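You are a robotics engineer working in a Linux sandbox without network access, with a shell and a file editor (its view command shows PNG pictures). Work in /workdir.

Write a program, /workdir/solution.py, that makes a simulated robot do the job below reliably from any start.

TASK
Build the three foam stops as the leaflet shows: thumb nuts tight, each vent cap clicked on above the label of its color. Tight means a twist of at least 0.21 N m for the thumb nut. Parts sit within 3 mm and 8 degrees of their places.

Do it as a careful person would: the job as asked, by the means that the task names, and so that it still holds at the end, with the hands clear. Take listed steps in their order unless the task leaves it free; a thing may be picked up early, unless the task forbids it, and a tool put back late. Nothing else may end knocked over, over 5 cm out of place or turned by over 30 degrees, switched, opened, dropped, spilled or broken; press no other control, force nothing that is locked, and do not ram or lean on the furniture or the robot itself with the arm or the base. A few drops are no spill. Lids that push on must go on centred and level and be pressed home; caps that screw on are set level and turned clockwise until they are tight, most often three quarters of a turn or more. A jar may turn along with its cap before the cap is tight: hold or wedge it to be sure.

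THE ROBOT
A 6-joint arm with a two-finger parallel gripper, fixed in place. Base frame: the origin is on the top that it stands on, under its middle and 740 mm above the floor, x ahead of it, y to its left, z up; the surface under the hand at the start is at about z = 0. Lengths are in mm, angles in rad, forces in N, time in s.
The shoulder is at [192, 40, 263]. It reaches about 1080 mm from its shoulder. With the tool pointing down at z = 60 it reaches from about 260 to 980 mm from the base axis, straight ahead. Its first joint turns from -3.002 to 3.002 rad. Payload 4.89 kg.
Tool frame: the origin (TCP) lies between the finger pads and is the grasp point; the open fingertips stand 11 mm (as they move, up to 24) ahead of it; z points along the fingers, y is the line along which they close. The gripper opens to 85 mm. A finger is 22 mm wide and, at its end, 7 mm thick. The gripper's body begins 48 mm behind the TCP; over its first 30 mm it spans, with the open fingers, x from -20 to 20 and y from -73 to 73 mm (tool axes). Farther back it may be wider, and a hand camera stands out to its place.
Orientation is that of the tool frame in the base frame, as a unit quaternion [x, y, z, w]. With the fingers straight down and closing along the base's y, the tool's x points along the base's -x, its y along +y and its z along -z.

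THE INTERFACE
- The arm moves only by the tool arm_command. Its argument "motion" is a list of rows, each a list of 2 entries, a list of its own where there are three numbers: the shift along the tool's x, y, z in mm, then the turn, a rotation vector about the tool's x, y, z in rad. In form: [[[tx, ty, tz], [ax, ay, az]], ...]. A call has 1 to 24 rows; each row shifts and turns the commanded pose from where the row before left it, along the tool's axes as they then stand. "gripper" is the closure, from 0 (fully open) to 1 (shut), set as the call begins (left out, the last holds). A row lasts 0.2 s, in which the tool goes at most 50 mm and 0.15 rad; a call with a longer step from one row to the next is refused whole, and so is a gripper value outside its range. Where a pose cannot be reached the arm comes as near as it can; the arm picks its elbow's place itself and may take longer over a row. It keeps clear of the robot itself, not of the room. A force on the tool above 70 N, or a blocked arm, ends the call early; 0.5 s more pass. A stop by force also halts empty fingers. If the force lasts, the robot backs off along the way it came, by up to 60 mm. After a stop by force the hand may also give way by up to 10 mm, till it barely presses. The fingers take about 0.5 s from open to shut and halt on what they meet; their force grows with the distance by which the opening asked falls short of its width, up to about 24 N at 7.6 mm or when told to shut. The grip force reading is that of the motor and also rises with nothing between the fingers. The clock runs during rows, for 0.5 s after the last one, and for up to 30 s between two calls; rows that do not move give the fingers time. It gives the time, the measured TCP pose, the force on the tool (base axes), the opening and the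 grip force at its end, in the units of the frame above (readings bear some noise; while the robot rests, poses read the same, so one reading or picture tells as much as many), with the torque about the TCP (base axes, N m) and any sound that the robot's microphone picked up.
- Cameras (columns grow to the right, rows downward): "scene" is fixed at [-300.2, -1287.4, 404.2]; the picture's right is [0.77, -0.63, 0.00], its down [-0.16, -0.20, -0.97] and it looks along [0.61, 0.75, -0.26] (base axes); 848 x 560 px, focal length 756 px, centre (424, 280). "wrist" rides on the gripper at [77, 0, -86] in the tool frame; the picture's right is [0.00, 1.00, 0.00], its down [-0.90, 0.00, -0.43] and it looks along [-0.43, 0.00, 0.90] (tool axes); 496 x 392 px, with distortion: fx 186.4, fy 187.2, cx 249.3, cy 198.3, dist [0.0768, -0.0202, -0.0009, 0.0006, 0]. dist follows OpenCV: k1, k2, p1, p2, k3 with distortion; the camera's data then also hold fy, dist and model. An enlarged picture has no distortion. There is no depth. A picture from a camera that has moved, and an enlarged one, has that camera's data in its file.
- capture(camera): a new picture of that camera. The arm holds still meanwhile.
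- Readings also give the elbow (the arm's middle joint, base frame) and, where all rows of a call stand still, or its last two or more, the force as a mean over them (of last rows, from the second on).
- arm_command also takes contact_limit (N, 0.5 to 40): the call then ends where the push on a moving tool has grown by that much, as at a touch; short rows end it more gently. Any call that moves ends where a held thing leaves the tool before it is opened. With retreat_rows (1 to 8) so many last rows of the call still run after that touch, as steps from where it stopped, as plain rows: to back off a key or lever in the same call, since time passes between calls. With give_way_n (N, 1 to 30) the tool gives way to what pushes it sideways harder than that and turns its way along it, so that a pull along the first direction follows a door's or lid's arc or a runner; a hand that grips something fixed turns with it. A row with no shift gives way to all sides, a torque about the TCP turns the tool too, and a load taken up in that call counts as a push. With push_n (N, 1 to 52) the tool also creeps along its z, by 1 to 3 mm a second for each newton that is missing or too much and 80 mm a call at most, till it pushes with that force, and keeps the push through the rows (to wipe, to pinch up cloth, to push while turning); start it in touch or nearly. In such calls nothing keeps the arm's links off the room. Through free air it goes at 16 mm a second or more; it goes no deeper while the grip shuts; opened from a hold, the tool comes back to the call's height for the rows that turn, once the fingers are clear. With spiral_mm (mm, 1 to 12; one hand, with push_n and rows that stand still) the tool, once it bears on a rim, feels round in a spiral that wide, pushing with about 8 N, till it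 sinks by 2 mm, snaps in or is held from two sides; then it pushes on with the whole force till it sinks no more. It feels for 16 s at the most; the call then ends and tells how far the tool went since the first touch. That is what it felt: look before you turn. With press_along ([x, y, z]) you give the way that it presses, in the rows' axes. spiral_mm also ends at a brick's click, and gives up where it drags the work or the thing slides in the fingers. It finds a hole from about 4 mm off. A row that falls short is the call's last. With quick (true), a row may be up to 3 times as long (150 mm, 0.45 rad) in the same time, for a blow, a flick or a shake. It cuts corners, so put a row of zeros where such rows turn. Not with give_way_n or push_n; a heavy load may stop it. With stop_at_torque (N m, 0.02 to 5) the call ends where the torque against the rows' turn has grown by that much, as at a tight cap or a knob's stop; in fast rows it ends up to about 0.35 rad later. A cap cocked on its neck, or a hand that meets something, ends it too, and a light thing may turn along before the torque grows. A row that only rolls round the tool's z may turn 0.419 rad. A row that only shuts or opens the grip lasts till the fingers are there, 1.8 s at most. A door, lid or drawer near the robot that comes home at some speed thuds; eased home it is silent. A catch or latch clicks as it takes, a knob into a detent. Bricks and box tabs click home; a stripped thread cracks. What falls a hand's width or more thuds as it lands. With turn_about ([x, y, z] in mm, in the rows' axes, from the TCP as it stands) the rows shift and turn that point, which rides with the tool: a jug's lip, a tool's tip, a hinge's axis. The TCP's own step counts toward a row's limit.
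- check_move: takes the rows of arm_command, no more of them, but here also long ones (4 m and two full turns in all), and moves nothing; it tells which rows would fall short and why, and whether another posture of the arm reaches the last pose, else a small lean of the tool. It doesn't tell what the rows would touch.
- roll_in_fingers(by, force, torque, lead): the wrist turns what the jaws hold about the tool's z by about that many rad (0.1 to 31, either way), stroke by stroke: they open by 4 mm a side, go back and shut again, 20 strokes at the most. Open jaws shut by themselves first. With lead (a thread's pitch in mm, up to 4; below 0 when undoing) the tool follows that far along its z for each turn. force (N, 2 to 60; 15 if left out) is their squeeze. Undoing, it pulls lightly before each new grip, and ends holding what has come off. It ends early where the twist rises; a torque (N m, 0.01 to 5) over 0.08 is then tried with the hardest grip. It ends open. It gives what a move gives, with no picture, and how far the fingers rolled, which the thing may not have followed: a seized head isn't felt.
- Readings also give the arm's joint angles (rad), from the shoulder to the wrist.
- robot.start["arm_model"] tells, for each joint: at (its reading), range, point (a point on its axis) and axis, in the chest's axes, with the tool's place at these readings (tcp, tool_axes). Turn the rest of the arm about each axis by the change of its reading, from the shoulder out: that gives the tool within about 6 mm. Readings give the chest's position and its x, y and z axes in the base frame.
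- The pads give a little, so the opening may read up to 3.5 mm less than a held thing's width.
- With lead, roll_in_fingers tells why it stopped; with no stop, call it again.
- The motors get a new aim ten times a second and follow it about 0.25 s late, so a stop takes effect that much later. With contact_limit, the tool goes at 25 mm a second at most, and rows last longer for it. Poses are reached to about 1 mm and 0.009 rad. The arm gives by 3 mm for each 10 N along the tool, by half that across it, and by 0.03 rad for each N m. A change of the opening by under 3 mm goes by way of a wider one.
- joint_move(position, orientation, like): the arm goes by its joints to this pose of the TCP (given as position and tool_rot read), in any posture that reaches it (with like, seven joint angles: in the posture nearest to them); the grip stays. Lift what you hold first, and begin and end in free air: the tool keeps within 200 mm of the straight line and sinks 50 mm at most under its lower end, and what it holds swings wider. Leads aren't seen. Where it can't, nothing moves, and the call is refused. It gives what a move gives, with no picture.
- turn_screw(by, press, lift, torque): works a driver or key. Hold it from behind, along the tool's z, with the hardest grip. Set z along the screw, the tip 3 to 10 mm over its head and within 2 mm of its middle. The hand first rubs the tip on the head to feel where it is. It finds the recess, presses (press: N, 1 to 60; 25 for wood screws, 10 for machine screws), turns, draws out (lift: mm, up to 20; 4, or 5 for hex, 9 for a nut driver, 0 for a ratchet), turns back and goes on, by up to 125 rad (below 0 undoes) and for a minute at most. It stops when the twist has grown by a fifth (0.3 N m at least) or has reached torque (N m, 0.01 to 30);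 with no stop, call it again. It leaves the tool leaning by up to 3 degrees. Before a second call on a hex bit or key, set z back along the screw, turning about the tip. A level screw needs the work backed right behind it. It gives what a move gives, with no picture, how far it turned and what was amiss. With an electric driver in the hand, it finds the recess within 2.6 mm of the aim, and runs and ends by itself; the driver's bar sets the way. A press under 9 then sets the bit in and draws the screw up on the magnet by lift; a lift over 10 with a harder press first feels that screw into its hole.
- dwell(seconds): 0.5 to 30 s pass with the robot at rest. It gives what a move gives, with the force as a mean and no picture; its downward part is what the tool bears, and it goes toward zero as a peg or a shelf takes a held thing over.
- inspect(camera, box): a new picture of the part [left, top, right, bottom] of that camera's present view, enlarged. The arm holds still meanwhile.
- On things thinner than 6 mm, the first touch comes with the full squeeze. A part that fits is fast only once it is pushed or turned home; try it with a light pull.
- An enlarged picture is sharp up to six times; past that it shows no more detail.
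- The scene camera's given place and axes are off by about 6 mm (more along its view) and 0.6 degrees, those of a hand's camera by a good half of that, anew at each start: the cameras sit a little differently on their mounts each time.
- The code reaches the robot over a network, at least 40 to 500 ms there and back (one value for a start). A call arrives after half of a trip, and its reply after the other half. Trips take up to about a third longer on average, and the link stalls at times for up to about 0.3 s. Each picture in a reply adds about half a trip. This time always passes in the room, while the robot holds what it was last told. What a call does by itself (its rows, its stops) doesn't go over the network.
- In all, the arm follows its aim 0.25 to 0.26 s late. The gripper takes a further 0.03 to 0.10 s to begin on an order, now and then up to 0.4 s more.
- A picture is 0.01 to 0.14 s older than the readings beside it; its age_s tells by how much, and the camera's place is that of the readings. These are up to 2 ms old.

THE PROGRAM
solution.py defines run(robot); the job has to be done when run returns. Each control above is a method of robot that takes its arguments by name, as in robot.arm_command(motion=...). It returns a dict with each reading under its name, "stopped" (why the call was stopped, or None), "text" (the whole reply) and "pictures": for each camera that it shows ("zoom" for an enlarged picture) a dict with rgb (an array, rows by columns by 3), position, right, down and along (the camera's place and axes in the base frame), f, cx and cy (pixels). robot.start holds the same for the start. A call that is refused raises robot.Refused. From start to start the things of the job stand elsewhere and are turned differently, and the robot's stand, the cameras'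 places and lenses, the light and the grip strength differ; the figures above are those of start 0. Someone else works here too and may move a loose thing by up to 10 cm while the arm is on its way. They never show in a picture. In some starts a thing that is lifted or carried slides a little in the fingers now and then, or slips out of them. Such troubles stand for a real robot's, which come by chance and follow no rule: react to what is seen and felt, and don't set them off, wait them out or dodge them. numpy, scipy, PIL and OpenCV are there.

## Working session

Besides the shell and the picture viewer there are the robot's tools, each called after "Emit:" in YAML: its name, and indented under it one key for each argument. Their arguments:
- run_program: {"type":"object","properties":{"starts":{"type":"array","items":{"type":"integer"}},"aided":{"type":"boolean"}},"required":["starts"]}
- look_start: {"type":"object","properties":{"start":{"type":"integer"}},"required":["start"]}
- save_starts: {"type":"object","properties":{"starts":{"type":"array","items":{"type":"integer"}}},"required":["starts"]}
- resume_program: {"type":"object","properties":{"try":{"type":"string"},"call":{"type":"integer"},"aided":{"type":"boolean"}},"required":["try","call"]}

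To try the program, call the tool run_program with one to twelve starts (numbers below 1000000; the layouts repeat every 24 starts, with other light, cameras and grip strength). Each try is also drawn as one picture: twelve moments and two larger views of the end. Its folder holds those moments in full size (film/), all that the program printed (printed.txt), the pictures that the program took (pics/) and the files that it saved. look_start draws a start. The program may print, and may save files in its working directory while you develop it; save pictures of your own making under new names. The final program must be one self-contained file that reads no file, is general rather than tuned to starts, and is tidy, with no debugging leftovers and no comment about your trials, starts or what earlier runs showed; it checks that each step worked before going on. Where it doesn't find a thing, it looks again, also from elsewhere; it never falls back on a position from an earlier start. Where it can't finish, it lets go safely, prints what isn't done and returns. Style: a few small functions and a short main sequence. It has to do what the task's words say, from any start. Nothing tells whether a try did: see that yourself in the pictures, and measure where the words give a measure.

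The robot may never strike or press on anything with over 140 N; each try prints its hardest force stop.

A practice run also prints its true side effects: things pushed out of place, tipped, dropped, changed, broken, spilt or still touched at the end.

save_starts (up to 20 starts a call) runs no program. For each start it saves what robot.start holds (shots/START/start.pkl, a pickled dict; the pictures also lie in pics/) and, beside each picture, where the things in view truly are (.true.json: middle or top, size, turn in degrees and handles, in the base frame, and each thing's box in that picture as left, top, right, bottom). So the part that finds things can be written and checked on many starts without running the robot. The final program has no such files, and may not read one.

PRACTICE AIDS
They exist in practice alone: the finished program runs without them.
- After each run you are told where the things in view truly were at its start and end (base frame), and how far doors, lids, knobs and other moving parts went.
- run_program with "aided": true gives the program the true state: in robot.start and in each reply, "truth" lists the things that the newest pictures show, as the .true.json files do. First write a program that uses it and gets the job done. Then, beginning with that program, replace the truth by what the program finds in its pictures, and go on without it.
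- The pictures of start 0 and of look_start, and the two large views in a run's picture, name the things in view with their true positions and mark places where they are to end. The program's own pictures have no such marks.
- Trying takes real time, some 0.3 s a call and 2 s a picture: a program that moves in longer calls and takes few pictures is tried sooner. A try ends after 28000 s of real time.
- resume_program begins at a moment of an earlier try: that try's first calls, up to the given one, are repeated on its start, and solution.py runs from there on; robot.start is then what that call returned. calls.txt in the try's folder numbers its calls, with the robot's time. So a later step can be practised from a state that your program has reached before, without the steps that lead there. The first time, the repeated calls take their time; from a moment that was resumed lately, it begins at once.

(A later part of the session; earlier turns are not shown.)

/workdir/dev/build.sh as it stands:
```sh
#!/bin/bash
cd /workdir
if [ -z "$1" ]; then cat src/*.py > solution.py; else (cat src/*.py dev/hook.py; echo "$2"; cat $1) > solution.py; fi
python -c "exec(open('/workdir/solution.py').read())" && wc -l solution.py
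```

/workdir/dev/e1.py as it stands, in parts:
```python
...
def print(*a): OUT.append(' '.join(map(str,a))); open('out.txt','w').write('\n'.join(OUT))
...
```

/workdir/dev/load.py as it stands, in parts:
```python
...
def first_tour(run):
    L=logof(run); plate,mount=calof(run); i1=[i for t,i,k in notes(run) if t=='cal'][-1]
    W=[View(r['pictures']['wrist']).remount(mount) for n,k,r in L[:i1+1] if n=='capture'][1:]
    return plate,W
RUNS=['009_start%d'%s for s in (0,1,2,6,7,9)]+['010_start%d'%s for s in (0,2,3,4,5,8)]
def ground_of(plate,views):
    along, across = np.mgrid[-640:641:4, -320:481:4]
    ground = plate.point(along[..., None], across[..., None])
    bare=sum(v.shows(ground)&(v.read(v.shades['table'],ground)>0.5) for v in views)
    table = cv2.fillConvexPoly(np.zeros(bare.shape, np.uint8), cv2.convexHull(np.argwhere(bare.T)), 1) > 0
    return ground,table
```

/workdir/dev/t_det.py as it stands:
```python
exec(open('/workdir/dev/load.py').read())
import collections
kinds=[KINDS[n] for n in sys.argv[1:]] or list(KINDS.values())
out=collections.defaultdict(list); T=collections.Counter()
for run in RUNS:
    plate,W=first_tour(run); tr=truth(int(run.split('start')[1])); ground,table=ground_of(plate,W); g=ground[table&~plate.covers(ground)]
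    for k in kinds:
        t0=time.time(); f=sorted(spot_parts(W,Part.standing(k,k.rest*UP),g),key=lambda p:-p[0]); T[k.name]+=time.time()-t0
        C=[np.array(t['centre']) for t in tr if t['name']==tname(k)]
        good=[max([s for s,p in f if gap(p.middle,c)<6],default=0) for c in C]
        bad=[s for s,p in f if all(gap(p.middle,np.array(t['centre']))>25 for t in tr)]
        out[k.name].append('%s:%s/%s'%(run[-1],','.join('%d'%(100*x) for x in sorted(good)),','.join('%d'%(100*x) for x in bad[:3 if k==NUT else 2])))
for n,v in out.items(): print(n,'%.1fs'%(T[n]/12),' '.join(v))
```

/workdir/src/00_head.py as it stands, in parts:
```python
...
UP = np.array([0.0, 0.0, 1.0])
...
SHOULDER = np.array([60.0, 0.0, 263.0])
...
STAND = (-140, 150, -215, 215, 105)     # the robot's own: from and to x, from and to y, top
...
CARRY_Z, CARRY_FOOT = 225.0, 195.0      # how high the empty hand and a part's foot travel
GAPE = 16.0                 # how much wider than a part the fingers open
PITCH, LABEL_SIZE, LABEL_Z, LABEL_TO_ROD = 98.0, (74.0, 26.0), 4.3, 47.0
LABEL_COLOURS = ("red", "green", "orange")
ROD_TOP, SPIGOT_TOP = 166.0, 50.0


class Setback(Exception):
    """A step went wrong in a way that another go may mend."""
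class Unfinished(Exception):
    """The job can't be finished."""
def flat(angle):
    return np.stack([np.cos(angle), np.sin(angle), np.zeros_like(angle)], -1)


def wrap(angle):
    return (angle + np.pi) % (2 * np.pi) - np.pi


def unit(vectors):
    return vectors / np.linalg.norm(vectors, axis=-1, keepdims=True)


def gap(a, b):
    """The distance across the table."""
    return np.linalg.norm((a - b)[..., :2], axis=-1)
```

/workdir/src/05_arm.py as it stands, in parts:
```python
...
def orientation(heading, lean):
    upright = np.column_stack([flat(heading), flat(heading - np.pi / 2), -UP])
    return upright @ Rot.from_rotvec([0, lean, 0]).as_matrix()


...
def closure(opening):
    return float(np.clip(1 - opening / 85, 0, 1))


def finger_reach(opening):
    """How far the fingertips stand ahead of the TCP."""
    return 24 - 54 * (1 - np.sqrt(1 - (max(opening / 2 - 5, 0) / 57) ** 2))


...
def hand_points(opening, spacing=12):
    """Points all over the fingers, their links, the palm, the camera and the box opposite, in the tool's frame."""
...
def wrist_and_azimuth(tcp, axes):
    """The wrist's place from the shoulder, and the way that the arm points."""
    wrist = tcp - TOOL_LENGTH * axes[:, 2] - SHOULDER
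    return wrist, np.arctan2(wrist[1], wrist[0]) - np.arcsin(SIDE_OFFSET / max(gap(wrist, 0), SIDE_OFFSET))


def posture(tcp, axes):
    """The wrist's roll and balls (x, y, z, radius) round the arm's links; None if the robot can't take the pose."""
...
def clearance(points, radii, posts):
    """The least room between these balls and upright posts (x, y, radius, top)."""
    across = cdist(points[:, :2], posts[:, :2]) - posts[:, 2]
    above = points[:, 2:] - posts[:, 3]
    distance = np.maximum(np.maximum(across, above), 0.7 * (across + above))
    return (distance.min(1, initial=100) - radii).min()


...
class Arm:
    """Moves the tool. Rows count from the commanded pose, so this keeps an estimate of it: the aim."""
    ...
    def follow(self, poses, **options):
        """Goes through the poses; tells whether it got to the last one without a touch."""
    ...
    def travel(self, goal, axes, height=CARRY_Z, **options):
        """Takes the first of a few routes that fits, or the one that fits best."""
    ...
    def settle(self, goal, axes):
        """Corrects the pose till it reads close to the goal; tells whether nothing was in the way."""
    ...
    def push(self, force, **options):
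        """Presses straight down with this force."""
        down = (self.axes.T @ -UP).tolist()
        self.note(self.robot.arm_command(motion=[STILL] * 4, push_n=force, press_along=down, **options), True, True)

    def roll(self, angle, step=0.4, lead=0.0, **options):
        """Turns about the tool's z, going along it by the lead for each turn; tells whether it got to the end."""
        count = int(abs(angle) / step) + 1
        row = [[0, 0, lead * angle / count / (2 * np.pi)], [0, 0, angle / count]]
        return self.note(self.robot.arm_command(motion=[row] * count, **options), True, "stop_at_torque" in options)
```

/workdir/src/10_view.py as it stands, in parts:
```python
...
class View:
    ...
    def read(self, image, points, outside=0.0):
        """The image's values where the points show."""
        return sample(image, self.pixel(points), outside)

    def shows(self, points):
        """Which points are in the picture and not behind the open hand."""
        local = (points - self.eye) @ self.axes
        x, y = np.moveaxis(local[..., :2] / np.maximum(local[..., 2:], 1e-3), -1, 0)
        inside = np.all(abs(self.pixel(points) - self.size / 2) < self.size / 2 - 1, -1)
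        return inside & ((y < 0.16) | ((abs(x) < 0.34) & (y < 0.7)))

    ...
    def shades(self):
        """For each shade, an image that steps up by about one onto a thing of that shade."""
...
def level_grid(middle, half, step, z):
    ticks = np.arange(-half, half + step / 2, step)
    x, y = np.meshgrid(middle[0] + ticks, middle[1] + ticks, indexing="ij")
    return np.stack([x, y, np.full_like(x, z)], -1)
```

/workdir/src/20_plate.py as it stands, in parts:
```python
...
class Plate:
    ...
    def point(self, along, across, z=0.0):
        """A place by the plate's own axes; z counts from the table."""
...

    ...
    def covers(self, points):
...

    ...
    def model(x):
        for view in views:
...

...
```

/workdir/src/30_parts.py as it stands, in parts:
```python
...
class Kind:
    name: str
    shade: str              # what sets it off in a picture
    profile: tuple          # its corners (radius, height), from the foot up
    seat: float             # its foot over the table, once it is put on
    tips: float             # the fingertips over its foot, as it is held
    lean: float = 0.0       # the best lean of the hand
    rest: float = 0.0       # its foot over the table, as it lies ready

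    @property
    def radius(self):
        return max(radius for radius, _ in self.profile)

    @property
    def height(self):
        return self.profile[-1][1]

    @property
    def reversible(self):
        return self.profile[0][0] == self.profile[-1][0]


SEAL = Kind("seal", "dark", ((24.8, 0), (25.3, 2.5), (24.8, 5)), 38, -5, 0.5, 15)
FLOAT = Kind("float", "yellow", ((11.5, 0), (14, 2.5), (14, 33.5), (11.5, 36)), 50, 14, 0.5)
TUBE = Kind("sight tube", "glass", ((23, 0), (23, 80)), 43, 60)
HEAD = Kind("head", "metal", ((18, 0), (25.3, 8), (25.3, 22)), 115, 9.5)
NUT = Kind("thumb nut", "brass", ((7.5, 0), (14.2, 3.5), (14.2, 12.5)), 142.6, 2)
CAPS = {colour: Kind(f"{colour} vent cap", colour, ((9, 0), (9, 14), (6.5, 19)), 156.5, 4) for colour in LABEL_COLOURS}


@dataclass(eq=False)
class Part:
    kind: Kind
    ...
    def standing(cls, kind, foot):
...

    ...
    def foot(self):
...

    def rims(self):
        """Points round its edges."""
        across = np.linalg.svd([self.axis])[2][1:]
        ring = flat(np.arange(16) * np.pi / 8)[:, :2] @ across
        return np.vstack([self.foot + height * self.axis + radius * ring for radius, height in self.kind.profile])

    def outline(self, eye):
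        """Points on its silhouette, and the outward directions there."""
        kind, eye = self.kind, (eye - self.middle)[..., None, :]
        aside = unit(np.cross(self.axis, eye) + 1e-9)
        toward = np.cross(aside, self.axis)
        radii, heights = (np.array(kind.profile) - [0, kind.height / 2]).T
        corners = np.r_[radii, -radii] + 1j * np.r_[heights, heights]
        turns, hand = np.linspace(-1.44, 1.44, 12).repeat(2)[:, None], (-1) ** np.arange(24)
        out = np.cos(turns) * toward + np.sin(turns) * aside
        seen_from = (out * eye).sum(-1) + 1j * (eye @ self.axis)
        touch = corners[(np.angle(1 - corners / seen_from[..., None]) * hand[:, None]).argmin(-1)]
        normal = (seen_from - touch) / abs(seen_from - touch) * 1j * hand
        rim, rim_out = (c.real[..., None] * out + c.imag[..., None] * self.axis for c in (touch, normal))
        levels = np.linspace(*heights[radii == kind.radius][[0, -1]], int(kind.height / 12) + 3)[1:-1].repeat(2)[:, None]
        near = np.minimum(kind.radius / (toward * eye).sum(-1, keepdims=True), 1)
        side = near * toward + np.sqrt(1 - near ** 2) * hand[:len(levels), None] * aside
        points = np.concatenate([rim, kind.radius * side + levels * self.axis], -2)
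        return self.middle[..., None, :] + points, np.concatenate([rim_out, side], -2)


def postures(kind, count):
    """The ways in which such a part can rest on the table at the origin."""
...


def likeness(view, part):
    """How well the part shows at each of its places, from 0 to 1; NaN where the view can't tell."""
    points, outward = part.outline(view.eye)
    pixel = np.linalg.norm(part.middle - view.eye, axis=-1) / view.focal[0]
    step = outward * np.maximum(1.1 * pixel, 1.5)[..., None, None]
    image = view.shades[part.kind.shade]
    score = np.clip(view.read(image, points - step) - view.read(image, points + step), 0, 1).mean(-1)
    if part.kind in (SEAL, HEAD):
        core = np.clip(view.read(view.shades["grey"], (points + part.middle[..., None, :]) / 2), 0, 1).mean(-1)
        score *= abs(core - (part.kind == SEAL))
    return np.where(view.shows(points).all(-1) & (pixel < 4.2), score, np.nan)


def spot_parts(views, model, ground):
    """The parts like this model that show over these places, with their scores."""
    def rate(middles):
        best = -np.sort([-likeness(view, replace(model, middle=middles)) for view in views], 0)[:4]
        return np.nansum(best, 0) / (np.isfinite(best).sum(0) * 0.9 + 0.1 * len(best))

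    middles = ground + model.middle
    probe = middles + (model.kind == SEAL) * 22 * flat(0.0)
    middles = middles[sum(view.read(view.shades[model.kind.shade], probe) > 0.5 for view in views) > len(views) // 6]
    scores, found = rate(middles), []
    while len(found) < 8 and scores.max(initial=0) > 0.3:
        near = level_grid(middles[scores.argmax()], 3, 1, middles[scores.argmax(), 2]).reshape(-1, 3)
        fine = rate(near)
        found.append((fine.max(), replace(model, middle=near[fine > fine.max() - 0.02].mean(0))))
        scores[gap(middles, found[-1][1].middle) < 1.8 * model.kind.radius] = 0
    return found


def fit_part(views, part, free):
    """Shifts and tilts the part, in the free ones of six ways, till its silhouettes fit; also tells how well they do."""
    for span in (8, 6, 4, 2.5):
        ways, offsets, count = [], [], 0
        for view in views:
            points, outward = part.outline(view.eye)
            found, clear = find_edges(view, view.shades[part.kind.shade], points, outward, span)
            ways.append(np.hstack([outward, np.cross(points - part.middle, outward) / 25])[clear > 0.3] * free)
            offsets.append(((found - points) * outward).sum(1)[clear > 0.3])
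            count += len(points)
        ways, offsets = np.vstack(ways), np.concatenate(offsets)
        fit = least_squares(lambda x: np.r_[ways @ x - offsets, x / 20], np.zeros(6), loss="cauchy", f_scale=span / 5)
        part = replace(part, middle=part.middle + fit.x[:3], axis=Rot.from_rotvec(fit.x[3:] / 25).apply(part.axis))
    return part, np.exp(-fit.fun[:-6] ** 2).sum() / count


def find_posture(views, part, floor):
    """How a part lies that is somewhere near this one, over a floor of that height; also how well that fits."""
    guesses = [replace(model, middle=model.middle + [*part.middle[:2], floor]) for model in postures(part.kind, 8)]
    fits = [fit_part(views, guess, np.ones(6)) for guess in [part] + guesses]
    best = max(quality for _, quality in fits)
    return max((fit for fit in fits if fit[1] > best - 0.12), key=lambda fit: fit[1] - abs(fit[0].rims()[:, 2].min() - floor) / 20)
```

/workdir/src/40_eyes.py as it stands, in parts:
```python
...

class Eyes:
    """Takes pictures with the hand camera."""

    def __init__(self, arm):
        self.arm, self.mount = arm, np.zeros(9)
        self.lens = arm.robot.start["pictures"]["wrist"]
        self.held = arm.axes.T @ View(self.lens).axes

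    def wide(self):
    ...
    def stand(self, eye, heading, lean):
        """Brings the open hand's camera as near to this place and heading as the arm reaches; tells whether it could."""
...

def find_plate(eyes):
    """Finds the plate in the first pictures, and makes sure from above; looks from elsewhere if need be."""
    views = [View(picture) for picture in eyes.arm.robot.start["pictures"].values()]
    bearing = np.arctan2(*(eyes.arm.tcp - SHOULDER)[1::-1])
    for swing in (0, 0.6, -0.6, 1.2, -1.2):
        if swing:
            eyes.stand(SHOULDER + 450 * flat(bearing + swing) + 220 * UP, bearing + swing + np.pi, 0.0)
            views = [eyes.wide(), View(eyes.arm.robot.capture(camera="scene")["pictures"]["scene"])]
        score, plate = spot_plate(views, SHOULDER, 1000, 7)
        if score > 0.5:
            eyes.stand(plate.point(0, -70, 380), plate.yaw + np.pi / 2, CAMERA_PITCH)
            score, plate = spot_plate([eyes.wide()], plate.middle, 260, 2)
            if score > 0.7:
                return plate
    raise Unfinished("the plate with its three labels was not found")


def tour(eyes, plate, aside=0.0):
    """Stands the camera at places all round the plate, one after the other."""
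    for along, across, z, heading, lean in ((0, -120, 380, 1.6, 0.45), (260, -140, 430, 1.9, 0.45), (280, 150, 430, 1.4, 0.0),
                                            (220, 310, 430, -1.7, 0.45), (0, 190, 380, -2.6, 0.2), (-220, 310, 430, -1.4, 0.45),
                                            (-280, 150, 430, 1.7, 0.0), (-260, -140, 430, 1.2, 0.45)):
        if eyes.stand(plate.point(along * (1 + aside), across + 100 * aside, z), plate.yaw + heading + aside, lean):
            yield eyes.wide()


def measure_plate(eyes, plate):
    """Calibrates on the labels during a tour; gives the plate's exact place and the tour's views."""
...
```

View /tmp/m.png

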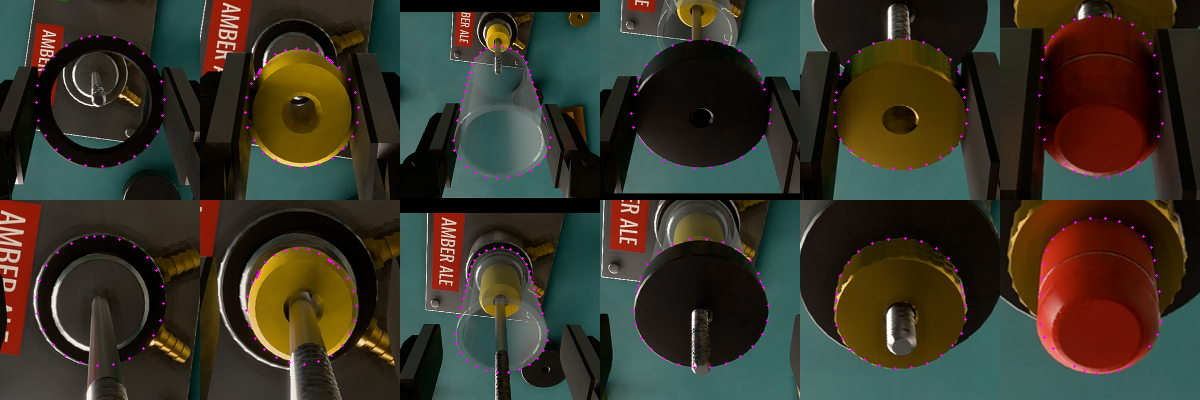

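```bash
cd /workdir && python - <<'EOF'
p='src/30_parts.py'; s=open(p).read()
a=s.index('def likeness'); b=s.index('def fit_part')
s=s[:a]+'''def likeness(view, part):
    """How well the part shows at each of its places, from 0 to 1; NaN where the view can't tell."""
    points, outward = part.outline(view.eye)
    middles, image = part.middle[..., None, :], view.shades[part.kind.shade]
    pixel = np.linalg.norm(middles - view.eye, axis=-1) / view.focal[0]
    step = outward * np.maximum(1.1 * pixel, 1.5)[..., None]
    score = np.clip(view.read(image, points - step) - view.read(image, points + step), 0, 1).mean(-1)
    if part.kind in (SEAL, HEAD):       # a ring or a disc
        score *= abs(np.clip(view.read(view.shades["grey"], (points + middles) / 2), 0, 1).mean(-1) - (part.kind == SEAL))
    if part.kind == NUT and part.axis[2] > 0.9:     # evenly lit on top, unlike an acorn nut
        top = view.read(view.rgb[..., 0], middles + 6 * UP + 9 * flat(np.arange(8) * np.pi / 4))
        score /= 1 + (6 * top.std(-1) / (top.mean(-1) + 8)) ** 2
    return np.where(view.shows(points).all(-1) & (pixel[..., 0] < 4.2), score, np.nan)


def rating(views, part):
    """The part's likeness in the few views that show it best."""
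    best = -np.sort([-likeness(view, part) for view in views], 0)[:4]
    return np.nansum(best, 0) / (np.isfinite(best).sum(0) * 0.9 + 0.1 * len(best))


def spot_parts(views, model, ground):
    """The parts like this model that show over these places, with their ratings."""
    middles = ground + model.middle
    for shift in 22 * flat(np.arange(3) * 2.1) if model.kind == SEAL else [0]:
        shown = [view.shows(middles + shift) for view in views]
        votes = sum(seen & (view.read(view.shades[model.kind.shade], middles + shift) > 0.5) for view, seen in zip(views, shown))
        middles = middles[votes > 0.45 * sum(shown)]
    scores, found = rating(views, replace(model, middle=middles)), []
    while len(found) < 6 and scores.max(initial=0) > 0.3:
        near = level_grid(middles[scores.argmax()], 3, 1, middles[scores.argmax(), 2]).reshape(-1, 3)
        fine = rating(views, replace(model, middle=near))
        found.append((fine.max(), replace(model, middle=near[fine > fine.max() - 0.02].mean(0))))
        scores[gap(middles, found[-1][1].middle) < 1.8 * model.kind.radius] = 0
    return found


'''+s[b:]
a=s.index('def find_posture')
s=s[:a]+'''def find_posture(views, part, floor):
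    """How a part lies that is somewhere near this one, over a floor of that height; also how well that fits."""
    guesses = [replace(model, middle=model.middle + [*part.middle[:2], floor]) for model in postures(part.kind, 8)]
    fits = [fit_part(views, guess, ANY_WAY) for guess in [part] + guesses]
    close = [(part, quality) for part, quality in fits if quality > max(other for _, other in fits) - 0.12]
    part, quality = max(close, key=lambda fit: fit[1] - abs(fit[0].lowest() - floor) / 20)
    if part.kind.reversible and part.axis[2] < 0:
        part.axis = -part.axis
    if part.kind != SEAL and not 0.35 < abs(part.axis[2]) < 0.94:
        part.axis = unit(part.axis * ([1, 1, 0] if abs(part.axis[2]) < 0.5 else UP))
    if part.lowest() < floor + 2.5:
        part.middle = part.middle + (floor - part.lowest()) * UP
    return part, quality
'''
a=s.index('    def rims(self)'); b=s.index('    def outline')
s=s[:a]+'''    @property
    def extent(self):
        """How far it spreads from its middle, across the table."""
        return self.kind.radius if abs(self.axis[2]) > 0.9 else np.hypot(self.kind.radius, self.kind.height / 2)

    def lowest(self):
        return min(self.foot[2] + height * self.axis[2] - radius * gap(self.axis, 0) for radius, height in self.kind.profile)

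    def box(self, margin):
        reach = np.array([self.extent + margin] * 2 + [self.middle[2] - self.lowest()])
        return self.middle + reach * list(product((-1, 1), repeat=3))

'''+s[b:]
s=s.replace('''@dataclass(eq=False)
class Part''','''ACROSS, ANY_WAY = np.array([1, 1, 0, 0, 0, 0]), np.ones(6)


@dataclass(eq=False)
class Part''').replace('''LABEL_COLOURS}


ACROSS''','''LABEL_COLOURS}
ACROSS''')
open(p,'w').write(s)
p='src/40_eyes.py'; s=open(p).read()
a=s.index('    for along, across, z, heading, lean in'); b=s.index('        if eyes.stand(plate.point(along')
s=s[:a]+'''    for along, across, z, heading, lean in LOOKOUTS:
'''+s[b:]
s=s.replace('''class Eyes:''','''LOOKOUTS = (    # the camera's place along and across the plate, its height, its heading from the plate's row, its lean
    (0, -120, 380, 1.6, 0.45), (260, -140, 430, 1.9, 0.45), (400, -100, 430, -1.4, 0.0), (280, 150, 430, 1.4, 0.0),
    (240, 120, 430, 0.3, 0.45), (220, 310, 430, -1.7, 0.45), (0, 190, 380, -2.6, 0.2), (-220, 310, 430, -1.4, 0.45),
    (-320, 180, 430, -2.6, 0.0), (-400, 300, 430, 2.1, 0.0), (-280, 150, 430, 1.7, 0.0), (-260, -140, 430, 1.2, 0.45))


class Eyes:''')
s=s.replace('''

def find_plate''','''
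    def round_about(self, part):
        """Enlarged pictures of the part from several sides."""
        bearing, views = np.arctan2(*(part.middle - SHOULDER)[1::-1]), []
        for heading in bearing + np.array([1.2, np.pi, -1.2]):
            if self.stand(part.middle * [1, 1, 0] + 160 * flat(heading) + max(290, part.middle[2] + 190) * UP, heading, 0.3):
                views.append(self.close(part.box(25)))
        return views


def find_plate''',1)
open(p,'w').write(s)
EOF
cat > src/50_bench.py <<'EOF'


# ---------------------------------------------------------------- what stands where

class Bench:
    """Knows the loose parts, what is built, and all else on the table as upright posts (x, y, radius, top)."""

    def __init__(self, eyes, plate, views):
        self.eyes, self.arm, self.plate, self.first_views = eyes, eyes.arm, plate, views
        self.built, self.loose, self.mistaken, self.homes = [[], [], []], [], [], []
        self.grip = None
        self.survey(views)
        self.homes = list(self.loose)

    def steps(self):
        """The parts in the leaflet's order, with their stations."""
        rounds = [[kind] * 3 for kind in (SEAL, FLOAT, TUBE, HEAD, NUT)] + [[CAPS[colour] for colour in self.plate.colours]]
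        return [(kind, station) for kinds in rounds for station, kind in enumerate(kinds)]

    def missing(self):
        return [(kind, station) for kind, station in self.steps() if kind not in self.built[station]]

    def floor(self, places):
        return LABEL_Z * self.plate.covers(places)

    def survey(self, views):
        """Keeps the parts that still show where they were, seeks the rest, and maps all else."""
        along, across = np.mgrid[-640:641:4, -320:481:4]
        ground = self.plate.point(along[..., None], across[..., None])
        shown = [view.shows(ground) for view in views]
        bare, wood = (sum(seen & (view.read(view.shades[shade], ground) > 0.5) for view, seen in zip(views, shown))
                      for shade in ("table", "wood"))
        if not bare.any():
            raise Unfinished("the table does not show in the pictures")
        table = cv2.fillConvexPoly(np.zeros(bare.shape, np.uint8), cv2.convexHull(np.argwhere(bare.T)), 1) > 0
        self.loose = [part for part in self.loose if part.known and rating(views, part) > 0.5]
        for kind in (TUBE, FLOAT, HEAD, SEAL, *CAPS.values(), NUT):
            self.add_parts(views, kind, ground[table] + self.floor(ground[table])[:, None] * UP)
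        self.add_clutter(ground, table & (bare == 0), wood / np.maximum(sum(shown), 1))
        roomy = (4 * ndimage.distance_transform_edt(np.pad(table, 1))[1:-1, 1:-1] > 80) & (abs(gap(ground, SHOULDER) - 580) < 180)
        self.inland = ground[::8, ::8][roomy[::8, ::8]]

    def add_parts(self, views, kind, ground):
        """At first the parts stand ready; later they may lie in any way, but not where something else showed before."""
        first = views is self.first_views
        wanted = sum(other == kind for other, _ in self.missing()) - sum(part.kind == kind for part in self.loose)
        models = [Part.standing(kind, kind.rest * UP)] if first else postures(kind, 6)
        found = [pair for model in models if wanted for pair in spot_parts(views, model, ground)]
        for score, part in sorted(found, key=lambda pair: -pair[0]):
            taken = any(gap(part.middle, other.middle) < 0.7 * (kind.radius + other.kind.radius) for other in self.loose)
            mistaken, at_home = (any(other.kind == kind and gap(part.middle, other.middle) < 15 for other in others)
                                 for others in (self.mistaken, self.homes))
            new = first or at_home or rating(self.first_views, part) < score - 0.2
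            if wanted and score > (0.6 if first else 0.45) and new and not taken and not mistaken:
                self.loose.append(part)
                wanted -= 1

    def add_clutter(self, ground, covered, wood):
        """Whatever else hides the table counts as the taller the wider it is, but for the plate and the seals' rail."""
        plate = self.plate.covers(ground)
        for part in self.loose:
            covered &= (gap(ground, part.middle) > part.extent + 14) | (part.kind == SEAL and part.known)
        depth = 4 * ndimage.distance_transform_edt(ndimage.binary_opening(covered & ~plate, np.ones((3, 3))))
        patches, count = ndimage.label(depth)
        rail = (patches > 0) & (ndimage.mean(wood, patches, range(count + 1))[patches] > 0.3)
        tops = np.select([plate, rail, depth > 0], [LABEL_Z, np.where(depth > 20, SEAL.rest, 1), np.minimum(50 + 1.4 * depth, 240)])
        chosen = (tops > 0) & (~ndimage.binary_erosion(tops > 0) | ((np.indices(tops.shape) % 4).sum(0) == 0))
        x1, x2, y1, y2, top = STAND
        self.fixed = np.vstack([np.column_stack([ground[chosen][:, :2], np.full(chosen.sum(), 2), tops[chosen]]),
                                [[x, y, 15, top] for x in np.linspace(x1, x2 - 15, 12) for y in np.linspace(y1 + 15, y2 - 15, 24)]])
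        self.arm.tall = self.fixed[self.fixed[:, 3] > 150]

    def posts(self, but_part=None, but_station=None):
        posts = [[*part.middle[:2], part.extent, part.box(0)[:, 2].max()] for part in self.loose if part is not but_part]
        for station, kinds in enumerate(self.built):
            if station != but_station:
                rod = self.plate.rod(station)
                shapes = [(5, ROD_TOP), (19, SPIGOT_TOP), (28, SEAL.seat)] + [(kind.radius, kind.seat + kind.height) for kind in kinds]
                posts += [[*rod[:2], radius, top] for radius, top in shapes]
                posts += [[*(rod + 40 * flat(self.plate.yaw + turn))[:2], 12, 28] for turn in (1.1, 2.05)]    # hose barbs
        return np.vstack([self.fixed, *posts])

    def free_places(self, kind):
        """Where to set such a part down: a seal on its rail, others where there is most room."""
        if kind == SEAL:
            return [home.foot for home in self.homes if home.kind == SEAL and all(gap(home.foot, part.foot) > 45 for part in self.loose)]
        posts = self.posts()
        room = (cdist(self.inland[:, :2], posts[:, :2]) - posts[:, 2]).min(1)
        return self.inland[np.argsort(-room)[:9:4]]
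EOF
cat > src/55_plan.py <<'EOF'


# ---------------------------------------------------------------- choosing how to hold a part

HEADINGS = np.radians(np.arange(0, 360, 7.5))


@dataclass(frozen=True)
class Grip:
    kind: Kind
    middle: np.ndarray      # of the part, in the tool's frame
    lean: float             # of the hand, at which the part is upright


def usual_grip(kind, lean):
    """The grip on a part that stands ready: by the lower corner of the fingertips."""
    beside_corner = 11 * max(1 - lean / 0.85, 0) * np.cos(lean)
    from_corner = np.array([beside_corner, 0, kind.height / 2 - kind.tips]) @ orientation(0.0, lean)
    return Grip(kind, np.array([-11, 0, finger_reach(2 * kind.radius)]) + from_corner, lean)


@cache
def low_grip(kind, lean, stances):
    """The surest grip whose fingertips clear the floor at each stance (the hand's lean, the middle's height)."""
    x, back = np.mgrid[-20:21, -30:20:0.5].reshape(2, -1)
    wide = [height - kind.height / 2 for radius, height in kind.profile if radius == kind.radius]
    line = np.linspace(wide[0], wide[-1], 40)[:, None]
    on_pad = (abs(x + line * np.sin(lean)) < 10) & (abs(back + line * np.cos(lean) - 11) < 10.5)
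    worth = np.minimum(on_pad.mean(0) * (wide[-1] - wide[0] + 4), 14) - np.hypot(x, back - 6) / 10
    for tilt, height in stances:
        worth[height - 11 * abs(np.sin(tilt)) - x * np.sin(tilt) - back * np.cos(tilt) < 1] = -np.inf
    best = worth.argmax()
    return Grip(kind, np.array([x[best], 0, finger_reach(2 * kind.radius) - back[best]]), lean) if worth[best] > 2.5 else None


def shortfall(grip):
    """How far over its seat a part must be let go, lest the hand meet the rod's tip."""
    points = (hand_points(2 * grip.kind.radius) - grip.middle) @ orientation(0.0, grip.lean).T
    over_rod = points[gap(points, 0) < 7.5][:, 2].min(initial=ROD_TOP) + grip.kind.height / 2
    return max(ROD_TOP + 2 - grip.kind.seat - over_rod, 0)


def best_axes(grip, middle, lean, posts, headings=HEADINGS):
    """The least awkward of these headings for holding the part at this place: its cost, and the tool's axes."""
    hand = hand_points(2 * grip.kind.radius + GAPE)
    near = posts[gap(posts[:, :3], middle) - posts[:, 2] < 220]
    choices = [(np.inf, None)]
    for heading in headings:
        axes = orientation(heading, lean)
        tcp = middle - axes @ grip.middle
        low, high = posture(tcp, axes), posture(np.r_[tcp[:2], max(CARRY_Z, CARRY_FOOT + tcp[2] - middle[2] + grip.kind.height / 2)], axes)
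        if low and high:
            (roll, balls), points = low, tcp + hand @ axes.T
            by_hand = min(clearance(points[points[:, 2] < near[:, 3].max(initial=0) + 20], 0, near), points[hand[:, 2] < -45, 2].min())
            by_links = min(clearance(balls[:, :3], balls[:, 3], posts[posts[:, 3] > 20]), (balls[:, 2] - balls[:, 3]).min())
            choices.append((abs(roll) / 3 + max(12 - by_hand, 0) ** 2 / 6 + max(30 - by_links, 0) ** 2 / 20, axes))
    return min(choices, key=cost_of)


def cost_of(choice):
    return choice[0]


def plan_fitting(bench, parts, station):
    """The easiest of these parts, the grip on it, and the tool's axes for picking it up and for putting it on."""
    kind, best = parts[0].kind, (HOPELESS, None)
    seat = Part.standing(kind, bench.plate.rod(station) + kind.seat * UP)
    for lean in sorted((0.0, 0.15, 0.3, 0.4, 0.5, 0.6, 0.7, 0.8, 0.9), key=lambda lean: abs(lean - kind.lean)):
        grip = usual_grip(kind, lean)
        cost = 10 * abs(lean - kind.lean) + shortfall(grip) * (1.0 if kind == SEAL else 0.1)
        if cost < best[0]:
            put_cost, put_axes = best_axes(grip, seat.middle, lean, bench.posts(but_station=station))
            for part in parts:
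                pick_cost, pick_axes = best_axes(grip, part.middle, lean, bench.posts(but_part=part))
                best = min(best, (cost + pick_cost + put_cost, (part, grip, pick_axes, put_axes)), key=cost_of)
    return best[1]


def plan_resting(bench, grip, lean):
    """Where and how to set the held part down with the hand at this lean: the cost, its middle, the tool's axes."""
    height, posts = resting_height(grip.kind, grip.lean - lean), bench.posts()
    choices = [(*best_axes(grip, place + height * UP, lean, posts, HEADINGS[::2]), place + height * UP) for place in bench.free_places(grip.kind)]
    return min(choices + [(np.inf, None, None)], key=cost_of)


def resting_height(kind, tilt):
    return kind.height / 2 if abs(np.cos(tilt)) > 0.7 else kind.radius


def plan_righting(bench, part):
    """The grip on a fallen part, the tool's axes for picking it up, and the lean at which to set it down.

    It is set down upright if that can be done in one go; else on its side, or at least where there is more room."""
    kind, posts, picks = part.kind, bench.posts(but_part=part), []
    toward = np.arctan2(part.axis[1], part.axis[0])
    for headings in [HEADINGS] if abs(part.axis[2]) > 0.996 else [[toward], [toward + np.pi]]:
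        for lean in (0.0, 0.3, -0.3, 0.5, -0.5, -0.6, -0.7, 0.7, 0.85, 0.95, 1.05):
            along = part.axis @ orientation(headings[0], lean)
            upright = np.arctan2(along[0], -along[2])
            upright = wrap(2 * upright) / 2 if kind.reversible else upright
            for tilt in [0] if kind == SEAL else np.pi / 2 * np.array([0, 1, -1, 2]):
                down = wrap(upright - tilt)
                stances = (lean, part.middle[2] - part.lowest()), (down, resting_height(kind, tilt) + kind.rest)
                grip = -0.75 < down < 1.1 and low_grip(kind, upright, stances)
                if grip:
                    cost, axes = best_axes(grip, part.middle, lean, posts, headings)
                    picks.append((cost + 20 * abs(tilt) + 3 * (lean ** 2 + down ** 2), grip, axes, down))
    best = (HOPELESS, None)
    for cost, grip, axes, down in sorted(picks, key=cost_of):
        if cost < best[0]:
            best = min(best, (cost + plan_resting(bench, grip, down)[0], (grip, axes, down)), key=cost_of)
    return best[1]
EOF
cat > src/60_build.py <<'EOF'


# ---------------------------------------------------------------- handling a part

def holding(bench):
    return bench.grip is not None and -4 < bench.arm.opening - 2 * bench.grip.kind.radius < 2


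def pick(bench, part, grip, axes):
    """Grips the part, after a last close look if it stands ready."""
    arm, kind = bench.arm, part.kind
    goal = part.middle - axes @ grip.middle
    hover = (part.box(0)[:, 2].max() + 15 - (goal + hand_points(2 * kind.radius) @ axes.T)[:, 2].min()) * UP
    arm.travel(goal + hover + 25 * UP, axes, gripper=closure(2 * kind.radius + GAPE))
    bench.loose.remove(part)
    if part.known:
        part, quality = fit_part([bench.eyes.close(part.box(12))], part, ACROSS)
        if quality < 0.5:
            raise Setback("it is not where it was")
        goal = part.middle - axes @ grip.middle
    arm.line(goal + hover, axes)
    if arm.line(goal, axes, contact_limit=6):
        arm.settle(goal, axes)
    if arm.tcp[2] > goal[2] + 4:
        raise Setback("the fingers met something beside it")
    arm.grip(0)
    bench.grip = replace(grip, middle=(part.middle - arm.tcp) @ axes * [1, 0, 1])
    if not holding(bench):
        raise Setback("the fingers missed it")


def carry(bench, middle, axes):
    """Brings the held part's middle to this place, passing over the rods."""
    goal, kind = middle - axes @ bench.grip.middle, bench.grip.kind
    bench.arm.travel(goal, axes, height=CARRY_FOOT + kind.height / 2 + max(-(turn @ bench.grip.middle)[2] for turn in (axes, bench.arm.axes)))
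    if not holding(bench):
        raise Setback("it slipped out of the fingers")
    return goal


def let_go(bench):
    """Opens the fingers a little and lifts the hand clear."""
    arm, bench.grip = bench.arm, None
    arm.grip(arm.opening + 12)
    arm.line(np.r_[arm.aim[:2], max(arm.aim[2], CARRY_Z)])


def set_down(bench, lean):
    """Sets the held part down on a free place, with the hand at this lean."""
    grip = bench.grip
    _, axes, middle = plan_resting(bench, grip, lean)
    if axes is None:
        raise Setback("there is no room to set it down")
    goal = carry(bench, middle + 30 * UP, axes)
    bench.arm.line(goal - 18 * UP, axes, contact_limit=4) and bench.arm.follow(
        [(goal - depth * UP, axes) for depth in range(20, 35)], contact_limit=3)
    let_go(bench)
    bench.loose.append(Part(grip.kind, middle, axes @ orientation(0.0, grip.lean)[2]))


def sink(bench, z, slack):
    """Lowers the tool to about this height; where the held part bears on something before, feels round for the hole."""
    arm = bench.arm
    for spiral in (4, 7, None):
        arm.line(np.r_[arm.aim[:2], z], contact_limit=12)
        if not holding(bench):
            raise Setback("it slipped out of the fingers")
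        if arm.tcp[2] < z + slack:
            return
        if spiral:
            arm.push(10, spiral_mm=spiral)
    raise Setback("it did not go on")


def put_on(bench, station, axes):
    """Carries the held part to its rod, lowers it till it bears on its seat, and lets it go."""
    arm, kind = bench.arm, bench.grip.kind
    over = carry(bench, Part.standing(kind, bench.plate.rod(station) + (ROD_TOP + 6) * UP).middle, axes)
    arm.settle(over, axes)
    bench.eyes.close(Part.standing(kind, bench.plate.rod(station) + (ROD_TOP + 6) * UP).box(12))
    base = over - (ROD_TOP + 6) * UP
    seat = kind.seat + max(shortfall(bench.grip), -kind.tips)
    if kind in (SEAL, TUBE) and seat < SPIGOT_TOP:
        sink(bench, base[2] + SPIGOT_TOP + 5, 8)
        arm.settle(base + (SPIGOT_TOP + 5) * UP, axes)
    sink(bench, base[2] + seat - 2, 5.5)
    if kind in CAPS.values():
        arm.push(15)
    let_go(bench)


def tighten(bench, station):
    """Runs the nut down stroke by stroke, then turns slowly till the wrist feels it tight."""
    arm = bench.arm
    goal = bench.plate.rod(station) + (NUT_TIPS + finger_reach(2 * NUT.radius)) * UP
    headings = wrist_and_azimuth(goal, orientation(0.0, 0.0))[1] + np.pi + np.arange(2.6, -2.7, -0.2)
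    stretches, _ = ndimage.label([arm.fits(goal, orientation(heading, 0.0)) for heading in headings])
    if not stretches.any():
        raise Unfinished("the hand has no room to turn a thumb nut")
    headings = headings[stretches == np.bincount(stretches)[1:].argmax() + 1]
    axes, stroke, free = orientation(headings[0], 0.0), np.ptp(headings), True
    arm.travel(goal + 30 * UP, axes, gripper=closure(2 * NUT.radius + 12))
    start = arm.reply["joint angles"][-1]
    for _ in range(int(80 / stroke)):
        if not (arm.line(goal, axes, contact_limit=8) and arm.settle(goal, axes)):
            raise Setback("the fingers met something beside it")
        arm.grip(0)
        if abs(arm.opening - 2 * NUT.radius) > 4:
            raise Setback("the fingers missed it")
        if free:
            free = arm.roll(stroke, lead=THREAD, stop_at_torque=0.1)
        else:
            free = arm.roll(1.1, step=0.05, stop_at_torque=TIGHT)
            if not free and -arm.reply["wrist_torque"][2] * -1 > TIGHT - 0.04:
                return let_go(bench)
        arm.grip(2 * NUT.radius + 12)
        arm.roll(start - arm.reply["joint angles"][-1])
    raise Setback("it did not come tight")


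def click(bench, station, kind):
    """Presses a cap home with the shut fingertips."""
    arm, grip = bench.arm, Grip(kind, np.array([0, 0, finger_reach(0) + kind.height / 2]), 0.0)
    cap = Part.standing(kind, bench.plate.rod(station) + kind.seat * UP)
    axes = best_axes(grip, cap.middle, 0.0, bench.posts(but_station=station))[1]
    goal = cap.middle - axes @ grip.middle
    arm.travel(goal + 15 * UP, axes, gripper=1.0)
    if not arm.line(goal - 4 * UP, axes, contact_limit=5):
        arm.push(25)
    arm.line(goal + 25 * UP, axes)
    if not arm.snapped:
        raise Setback("it did not click")


# ---------------------------------------------------------------- the steps

def examine(bench, part):
    """Takes a close look at a part whose posture is in doubt, and stands it up if need be."""
    kind, views = part.kind, bench.eyes.round_about(part)
    bench.loose.remove(part)
    seen, quality = find_posture(views, part, bench.floor(part.middle)) if views else (None, 0)
    if quality < 0.45:
        return bench.mistaken.append(part)
    bench.loose.append(seen)
    seen.known = seen.axis[2] > 0.99 and (kind != SEAL or abs(seen.foot[2] - SEAL.rest) < 3)
    if seen.known:
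        seen.axis = UP
    else:
        right(bench, seen)


def right(bench, part):
    plan = plan_righting(bench, part)
    if plan is None:
        raise Unfinished(f"a {part.kind.name} lies where the hand can't get at it")
    grip, axes, lean = plan
    part.known = False
    pick(bench, part, grip, axes)
    set_down(bench, lean)


def fit(bench, kind, station):
    """Takes such a part, standing it up first if it has fallen, and puts it on."""
    for _ in range(8):
        parts = sorted((part for part in bench.loose if part.kind == kind), key=lambda part: part.known)
        if not parts:
            raise Setback("none was found")
        plan = parts[0].known and plan_fitting(bench, parts, station)
        if plan:
            part, grip, pick_axes, put_axes = plan
            pick(bench, part, grip, pick_axes)
            return put_on(bench, station, put_axes)
        (right if parts[0].known else examine)(bench, parts[0])
    raise Setback("it would not stand up")


def fell_into_place(bench, kind, station):
    """Whether a part that slipped over its rod sits on its seat; if it hangs on the rod, it counts as loose."""
    seat = Part.standing(kind, bench.plate.rod(station) + kind.seat * UP)
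    views = bench.eyes.round_about(seat)
    seen, quality = max((fit_part(views, replace(seat, middle=seat.middle + rise * UP), ANY_WAY) for rise in (0, 6, 12)), key=lambda fit: fit[1])
    if quality > 0.35 and np.linalg.norm(seen.middle - seat.middle) < 3.5:
        return True
    return False


def recover(bench, kind, station):
    """Frees the hand after a setback; tells whether the part has come to sit on its seat all the same."""
    arm, grip = bench.arm, bench.grip
    over_rod = grip and gap(arm.tcp + arm.axes @ grip.middle, bench.plate.rod(station)) < 20
    if holding(bench):
        with suppress(Setback):
            return set_down(bench, np.clip(grip.lean, -0.7, 1.05))
    if holding(bench):
        arm.line(arm.aim * [1, 1, 0], contact_limit=4)
    let_go(bench)
    return over_rod and fell_into_place(bench, kind, station)


def do_step(bench, kind, station):
    bench.arm.snapped, on = False, False
    for attempt in range(ATTEMPTS):
        try:
            if not on:
                fit(bench, kind, station)
                on = True
            if kind == NUT:
                tighten(bench, station)
            if kind in CAPS.values() and not bench.arm.snapped:
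                click(bench, station, kind)
            return bench.built[station].append(kind)
        except Setback as setback:
            print(f"{kind.name}, foam stop {station + 1}: {setback}")
            with suppress(Setback):
                on = recover(bench, kind, station) or on
            if not on:
                bench.survey(list(tour(bench.eyes, bench.plate, 0.1 * (attempt % 3))))
    raise Unfinished(f"a {kind.name} could not be put on")


def run(robot):
    eyes, bench = Eyes(Arm(robot)), None
    try:
        bench = Bench(eyes, *measure_plate(eyes, find_plate(eyes)))
        for kind, station in bench.steps():
            do_step(bench, kind, station)
        print("The three foam stops are built.")
    except Unfinished as reason:
        left = [f"{kind.name} on foam stop {station + 1}" for kind, station in bench.missing()] if bench else ["everything"]
        print(f"Stopped: {reason}. Not done: {', '.join(left)}.")
    with suppress(Setback):
        eyes.arm.line(np.r_[eyes.arm.aim[:2], max(eyes.arm.aim[2], 300)])
EOF
cat >> src/00_head.py <<'EOF'
EOF
python - <<'EOF'
p='/workdir/src/00_head.py'; s=open(p).read()
s=s.replace('''ROD_TOP, SPIGOT_TOP = 166.0, 50.0
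''','''ROD_TOP, SPIGOT_TOP = 166.0, 50.0
THREAD, NUT_TIPS, TIGHT = 1.0, 141.5, 0.32      # the rod's pitch, the fingertips' height by a nut, the twist in N m
ATTEMPTS, HOPELESS = 6, 150.0   # goes at one step; the cost beyond which a plan is no good
''')
open(p,'w').write(s)
EOF
dev/build.sh; python dev/t_det.py
```

```text
1087 solution.py
seal 1.5s 0:73,80,81/43,40 1:66,71,75/41,37 2:89,95,98/41,32 6:94,95,95/52,46 7:71,73,87/43,40 9:82,92,94/40,40 0:70,78,79/42,42 2:89,97,98/42,33 3:89,92,95/43,33 4:72,73,84/41,40 5:83,90,94/39,36 8:85,96,96/34,32
float 0.9s 0:80,98,99/48 1:94,99,100/58 2:94,99,99/52,42 6:96,99,99/53 7:96,99,99/46,41 9:84,87,96/44 0:81,99,99/44 2:92,99,99/51,44 3:95,95,97/61 4:99,99,99/48 5:82,96,99/41 8:98,99,99/61
sight tube 7.6s 0:74,76,83/49,43 1:88,90,90/42,41 2:56,97,99/47,45 6:83,96,100/49,46 7:76,96,98/44,44 9:90,99,100/50,50 0:0,75,76/44,43 2:55,97,99/48,46 3:82,90,100/45,44 4:92,96,100/45,44 5:94,100,100/43,41 8:89,96,99/42,40
head 5.7s 0:90,94,97/38 1:97,98,99/51,31 2:94,98,99/38 6:0,99,100/41,37 7:90,98,98/31 9:0,95,97/31 0:86,88,90/ 2:95,99,99/39,36 3:90,97,99/37,37 4:91,99,99/39,36 5:94,97,98/35,30 8:72,94,98/37
thumb nut 1.1s 0:92,93/65,40 1:82,97/98 2:75,96/97 6:94,98/94,48 7:84,90/89,41 9:77,97/87,47,46 0:86,88/61,36 2:75,95/96,43 3:97,98/94 4:91,98/88 5:80,94/76 8:98,98/97
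red vent cap 0.3s 0:/100,45 1:/98,46 2:/98,53 6:/98,54 7:/98,45 9:/98,51 0:/99,46 2:/98,56 3:/98,47 4:/95,43 5:/97,46 8:/99,52
green vent cap 0.3s 0:99/51,42 1:99/48,36 2:99/51,40 6:95/61,47 7:99/54 9:97/63,41 0:98/51,41 2:99/52,40 3:88/46,44 4:99/44 5:86/33 8:98/41,30
orange vent cap 0.4s 0:93/48,41 1:96/53,40 2:92/56,55 6:99/66,62 7:99/64,59 9:89/65,60 0:88/50,41 2:94/61,56 3:99/66,65 4:89/57,42 5:99/44,34 8:90/59,51
```

```bash
cd /workdir && cat > dev/t2.py <<'EOF'
exec(open('/workdir/dev/load.py').read())
for run in RUNS[:6:2]:
    plate,W=first_tour(run); ground,table=ground_of(plate,W); g=ground[table]
    for k in (TUBE,HEAD):
        m=g+k.height/2*UP; o=[len(m)]
        def vote(p,th): 
            sh=[v.shows(p) for v in W]; return sum(s&(v.read(v.shades[k.shade],p)>th) for v,s in zip(W,sh))/np.maximum(sum(sh),1)
        for th in (0.5,0.9): o.append((vote(m,th)>0.45).sum())
        m=m[vote(m,0.9)>0.45]
        out=sum(vote(m+(np.hypot(k.radius,k.height/2)+10)*flat(a*np.pi/2),0.9)>0.45 for a in range(4)); o.append((out<3).sum())
        print(k.name,o)
EOF
python dev/t2.py
```

```text
sight tube [54029, np.int64(26364), np.int64(23454), np.int64(5859)]
head [54029, np.int64(22726), np.int64(17781), np.int64(4149)]
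sight tube [55764, np.int64(26998), np.int64(23761), np.int64(6442)]
head [55764, np.int64(19352), np.int64(14583), np.int64(7204)]
sight tube [56994, np.int64(26814), np.int64(23239), np.int64(6422)]
head [56994, np.int64(18193), np.int64(13920), np.int64(5019)]
```

```bash
cd /workdir && cat > dev/t2.py <<'EOF'
exec(open('/workdir/dev/load.py').read())
T=[]
for run in ('009_start0','009_start6','009_start7','010_start8'):
    plate,W=first_tour(run); ground,table=ground_of(plate,W)
    sh=[v.shows(ground) for v in W]; n=sum(sh); bare=sum(s&(v.read(v.shades['table'],ground)>0.5) for v,s in zip(W,sh))
    rgb=np.stack([sum(s*v.read(v.rgb[...,c],ground) for v,s in zip(W,sh))/np.maximum(n,1) for c in range(3)],-1).astype(np.uint8)
    fr=np.dstack([255*bare/np.maximum(n,1),255*(bare>0),255*table]).astype(np.uint8)
    T.append(np.vstack([rgb.transpose(1,0,2)[::-1],fr.transpose(1,0,2)[::-1]]))
cv2.imwrite('/tmp/m.png',np.hstack(T)[...,::-1])
EOF
python dev/t2.py
```

```text
(no output)
```

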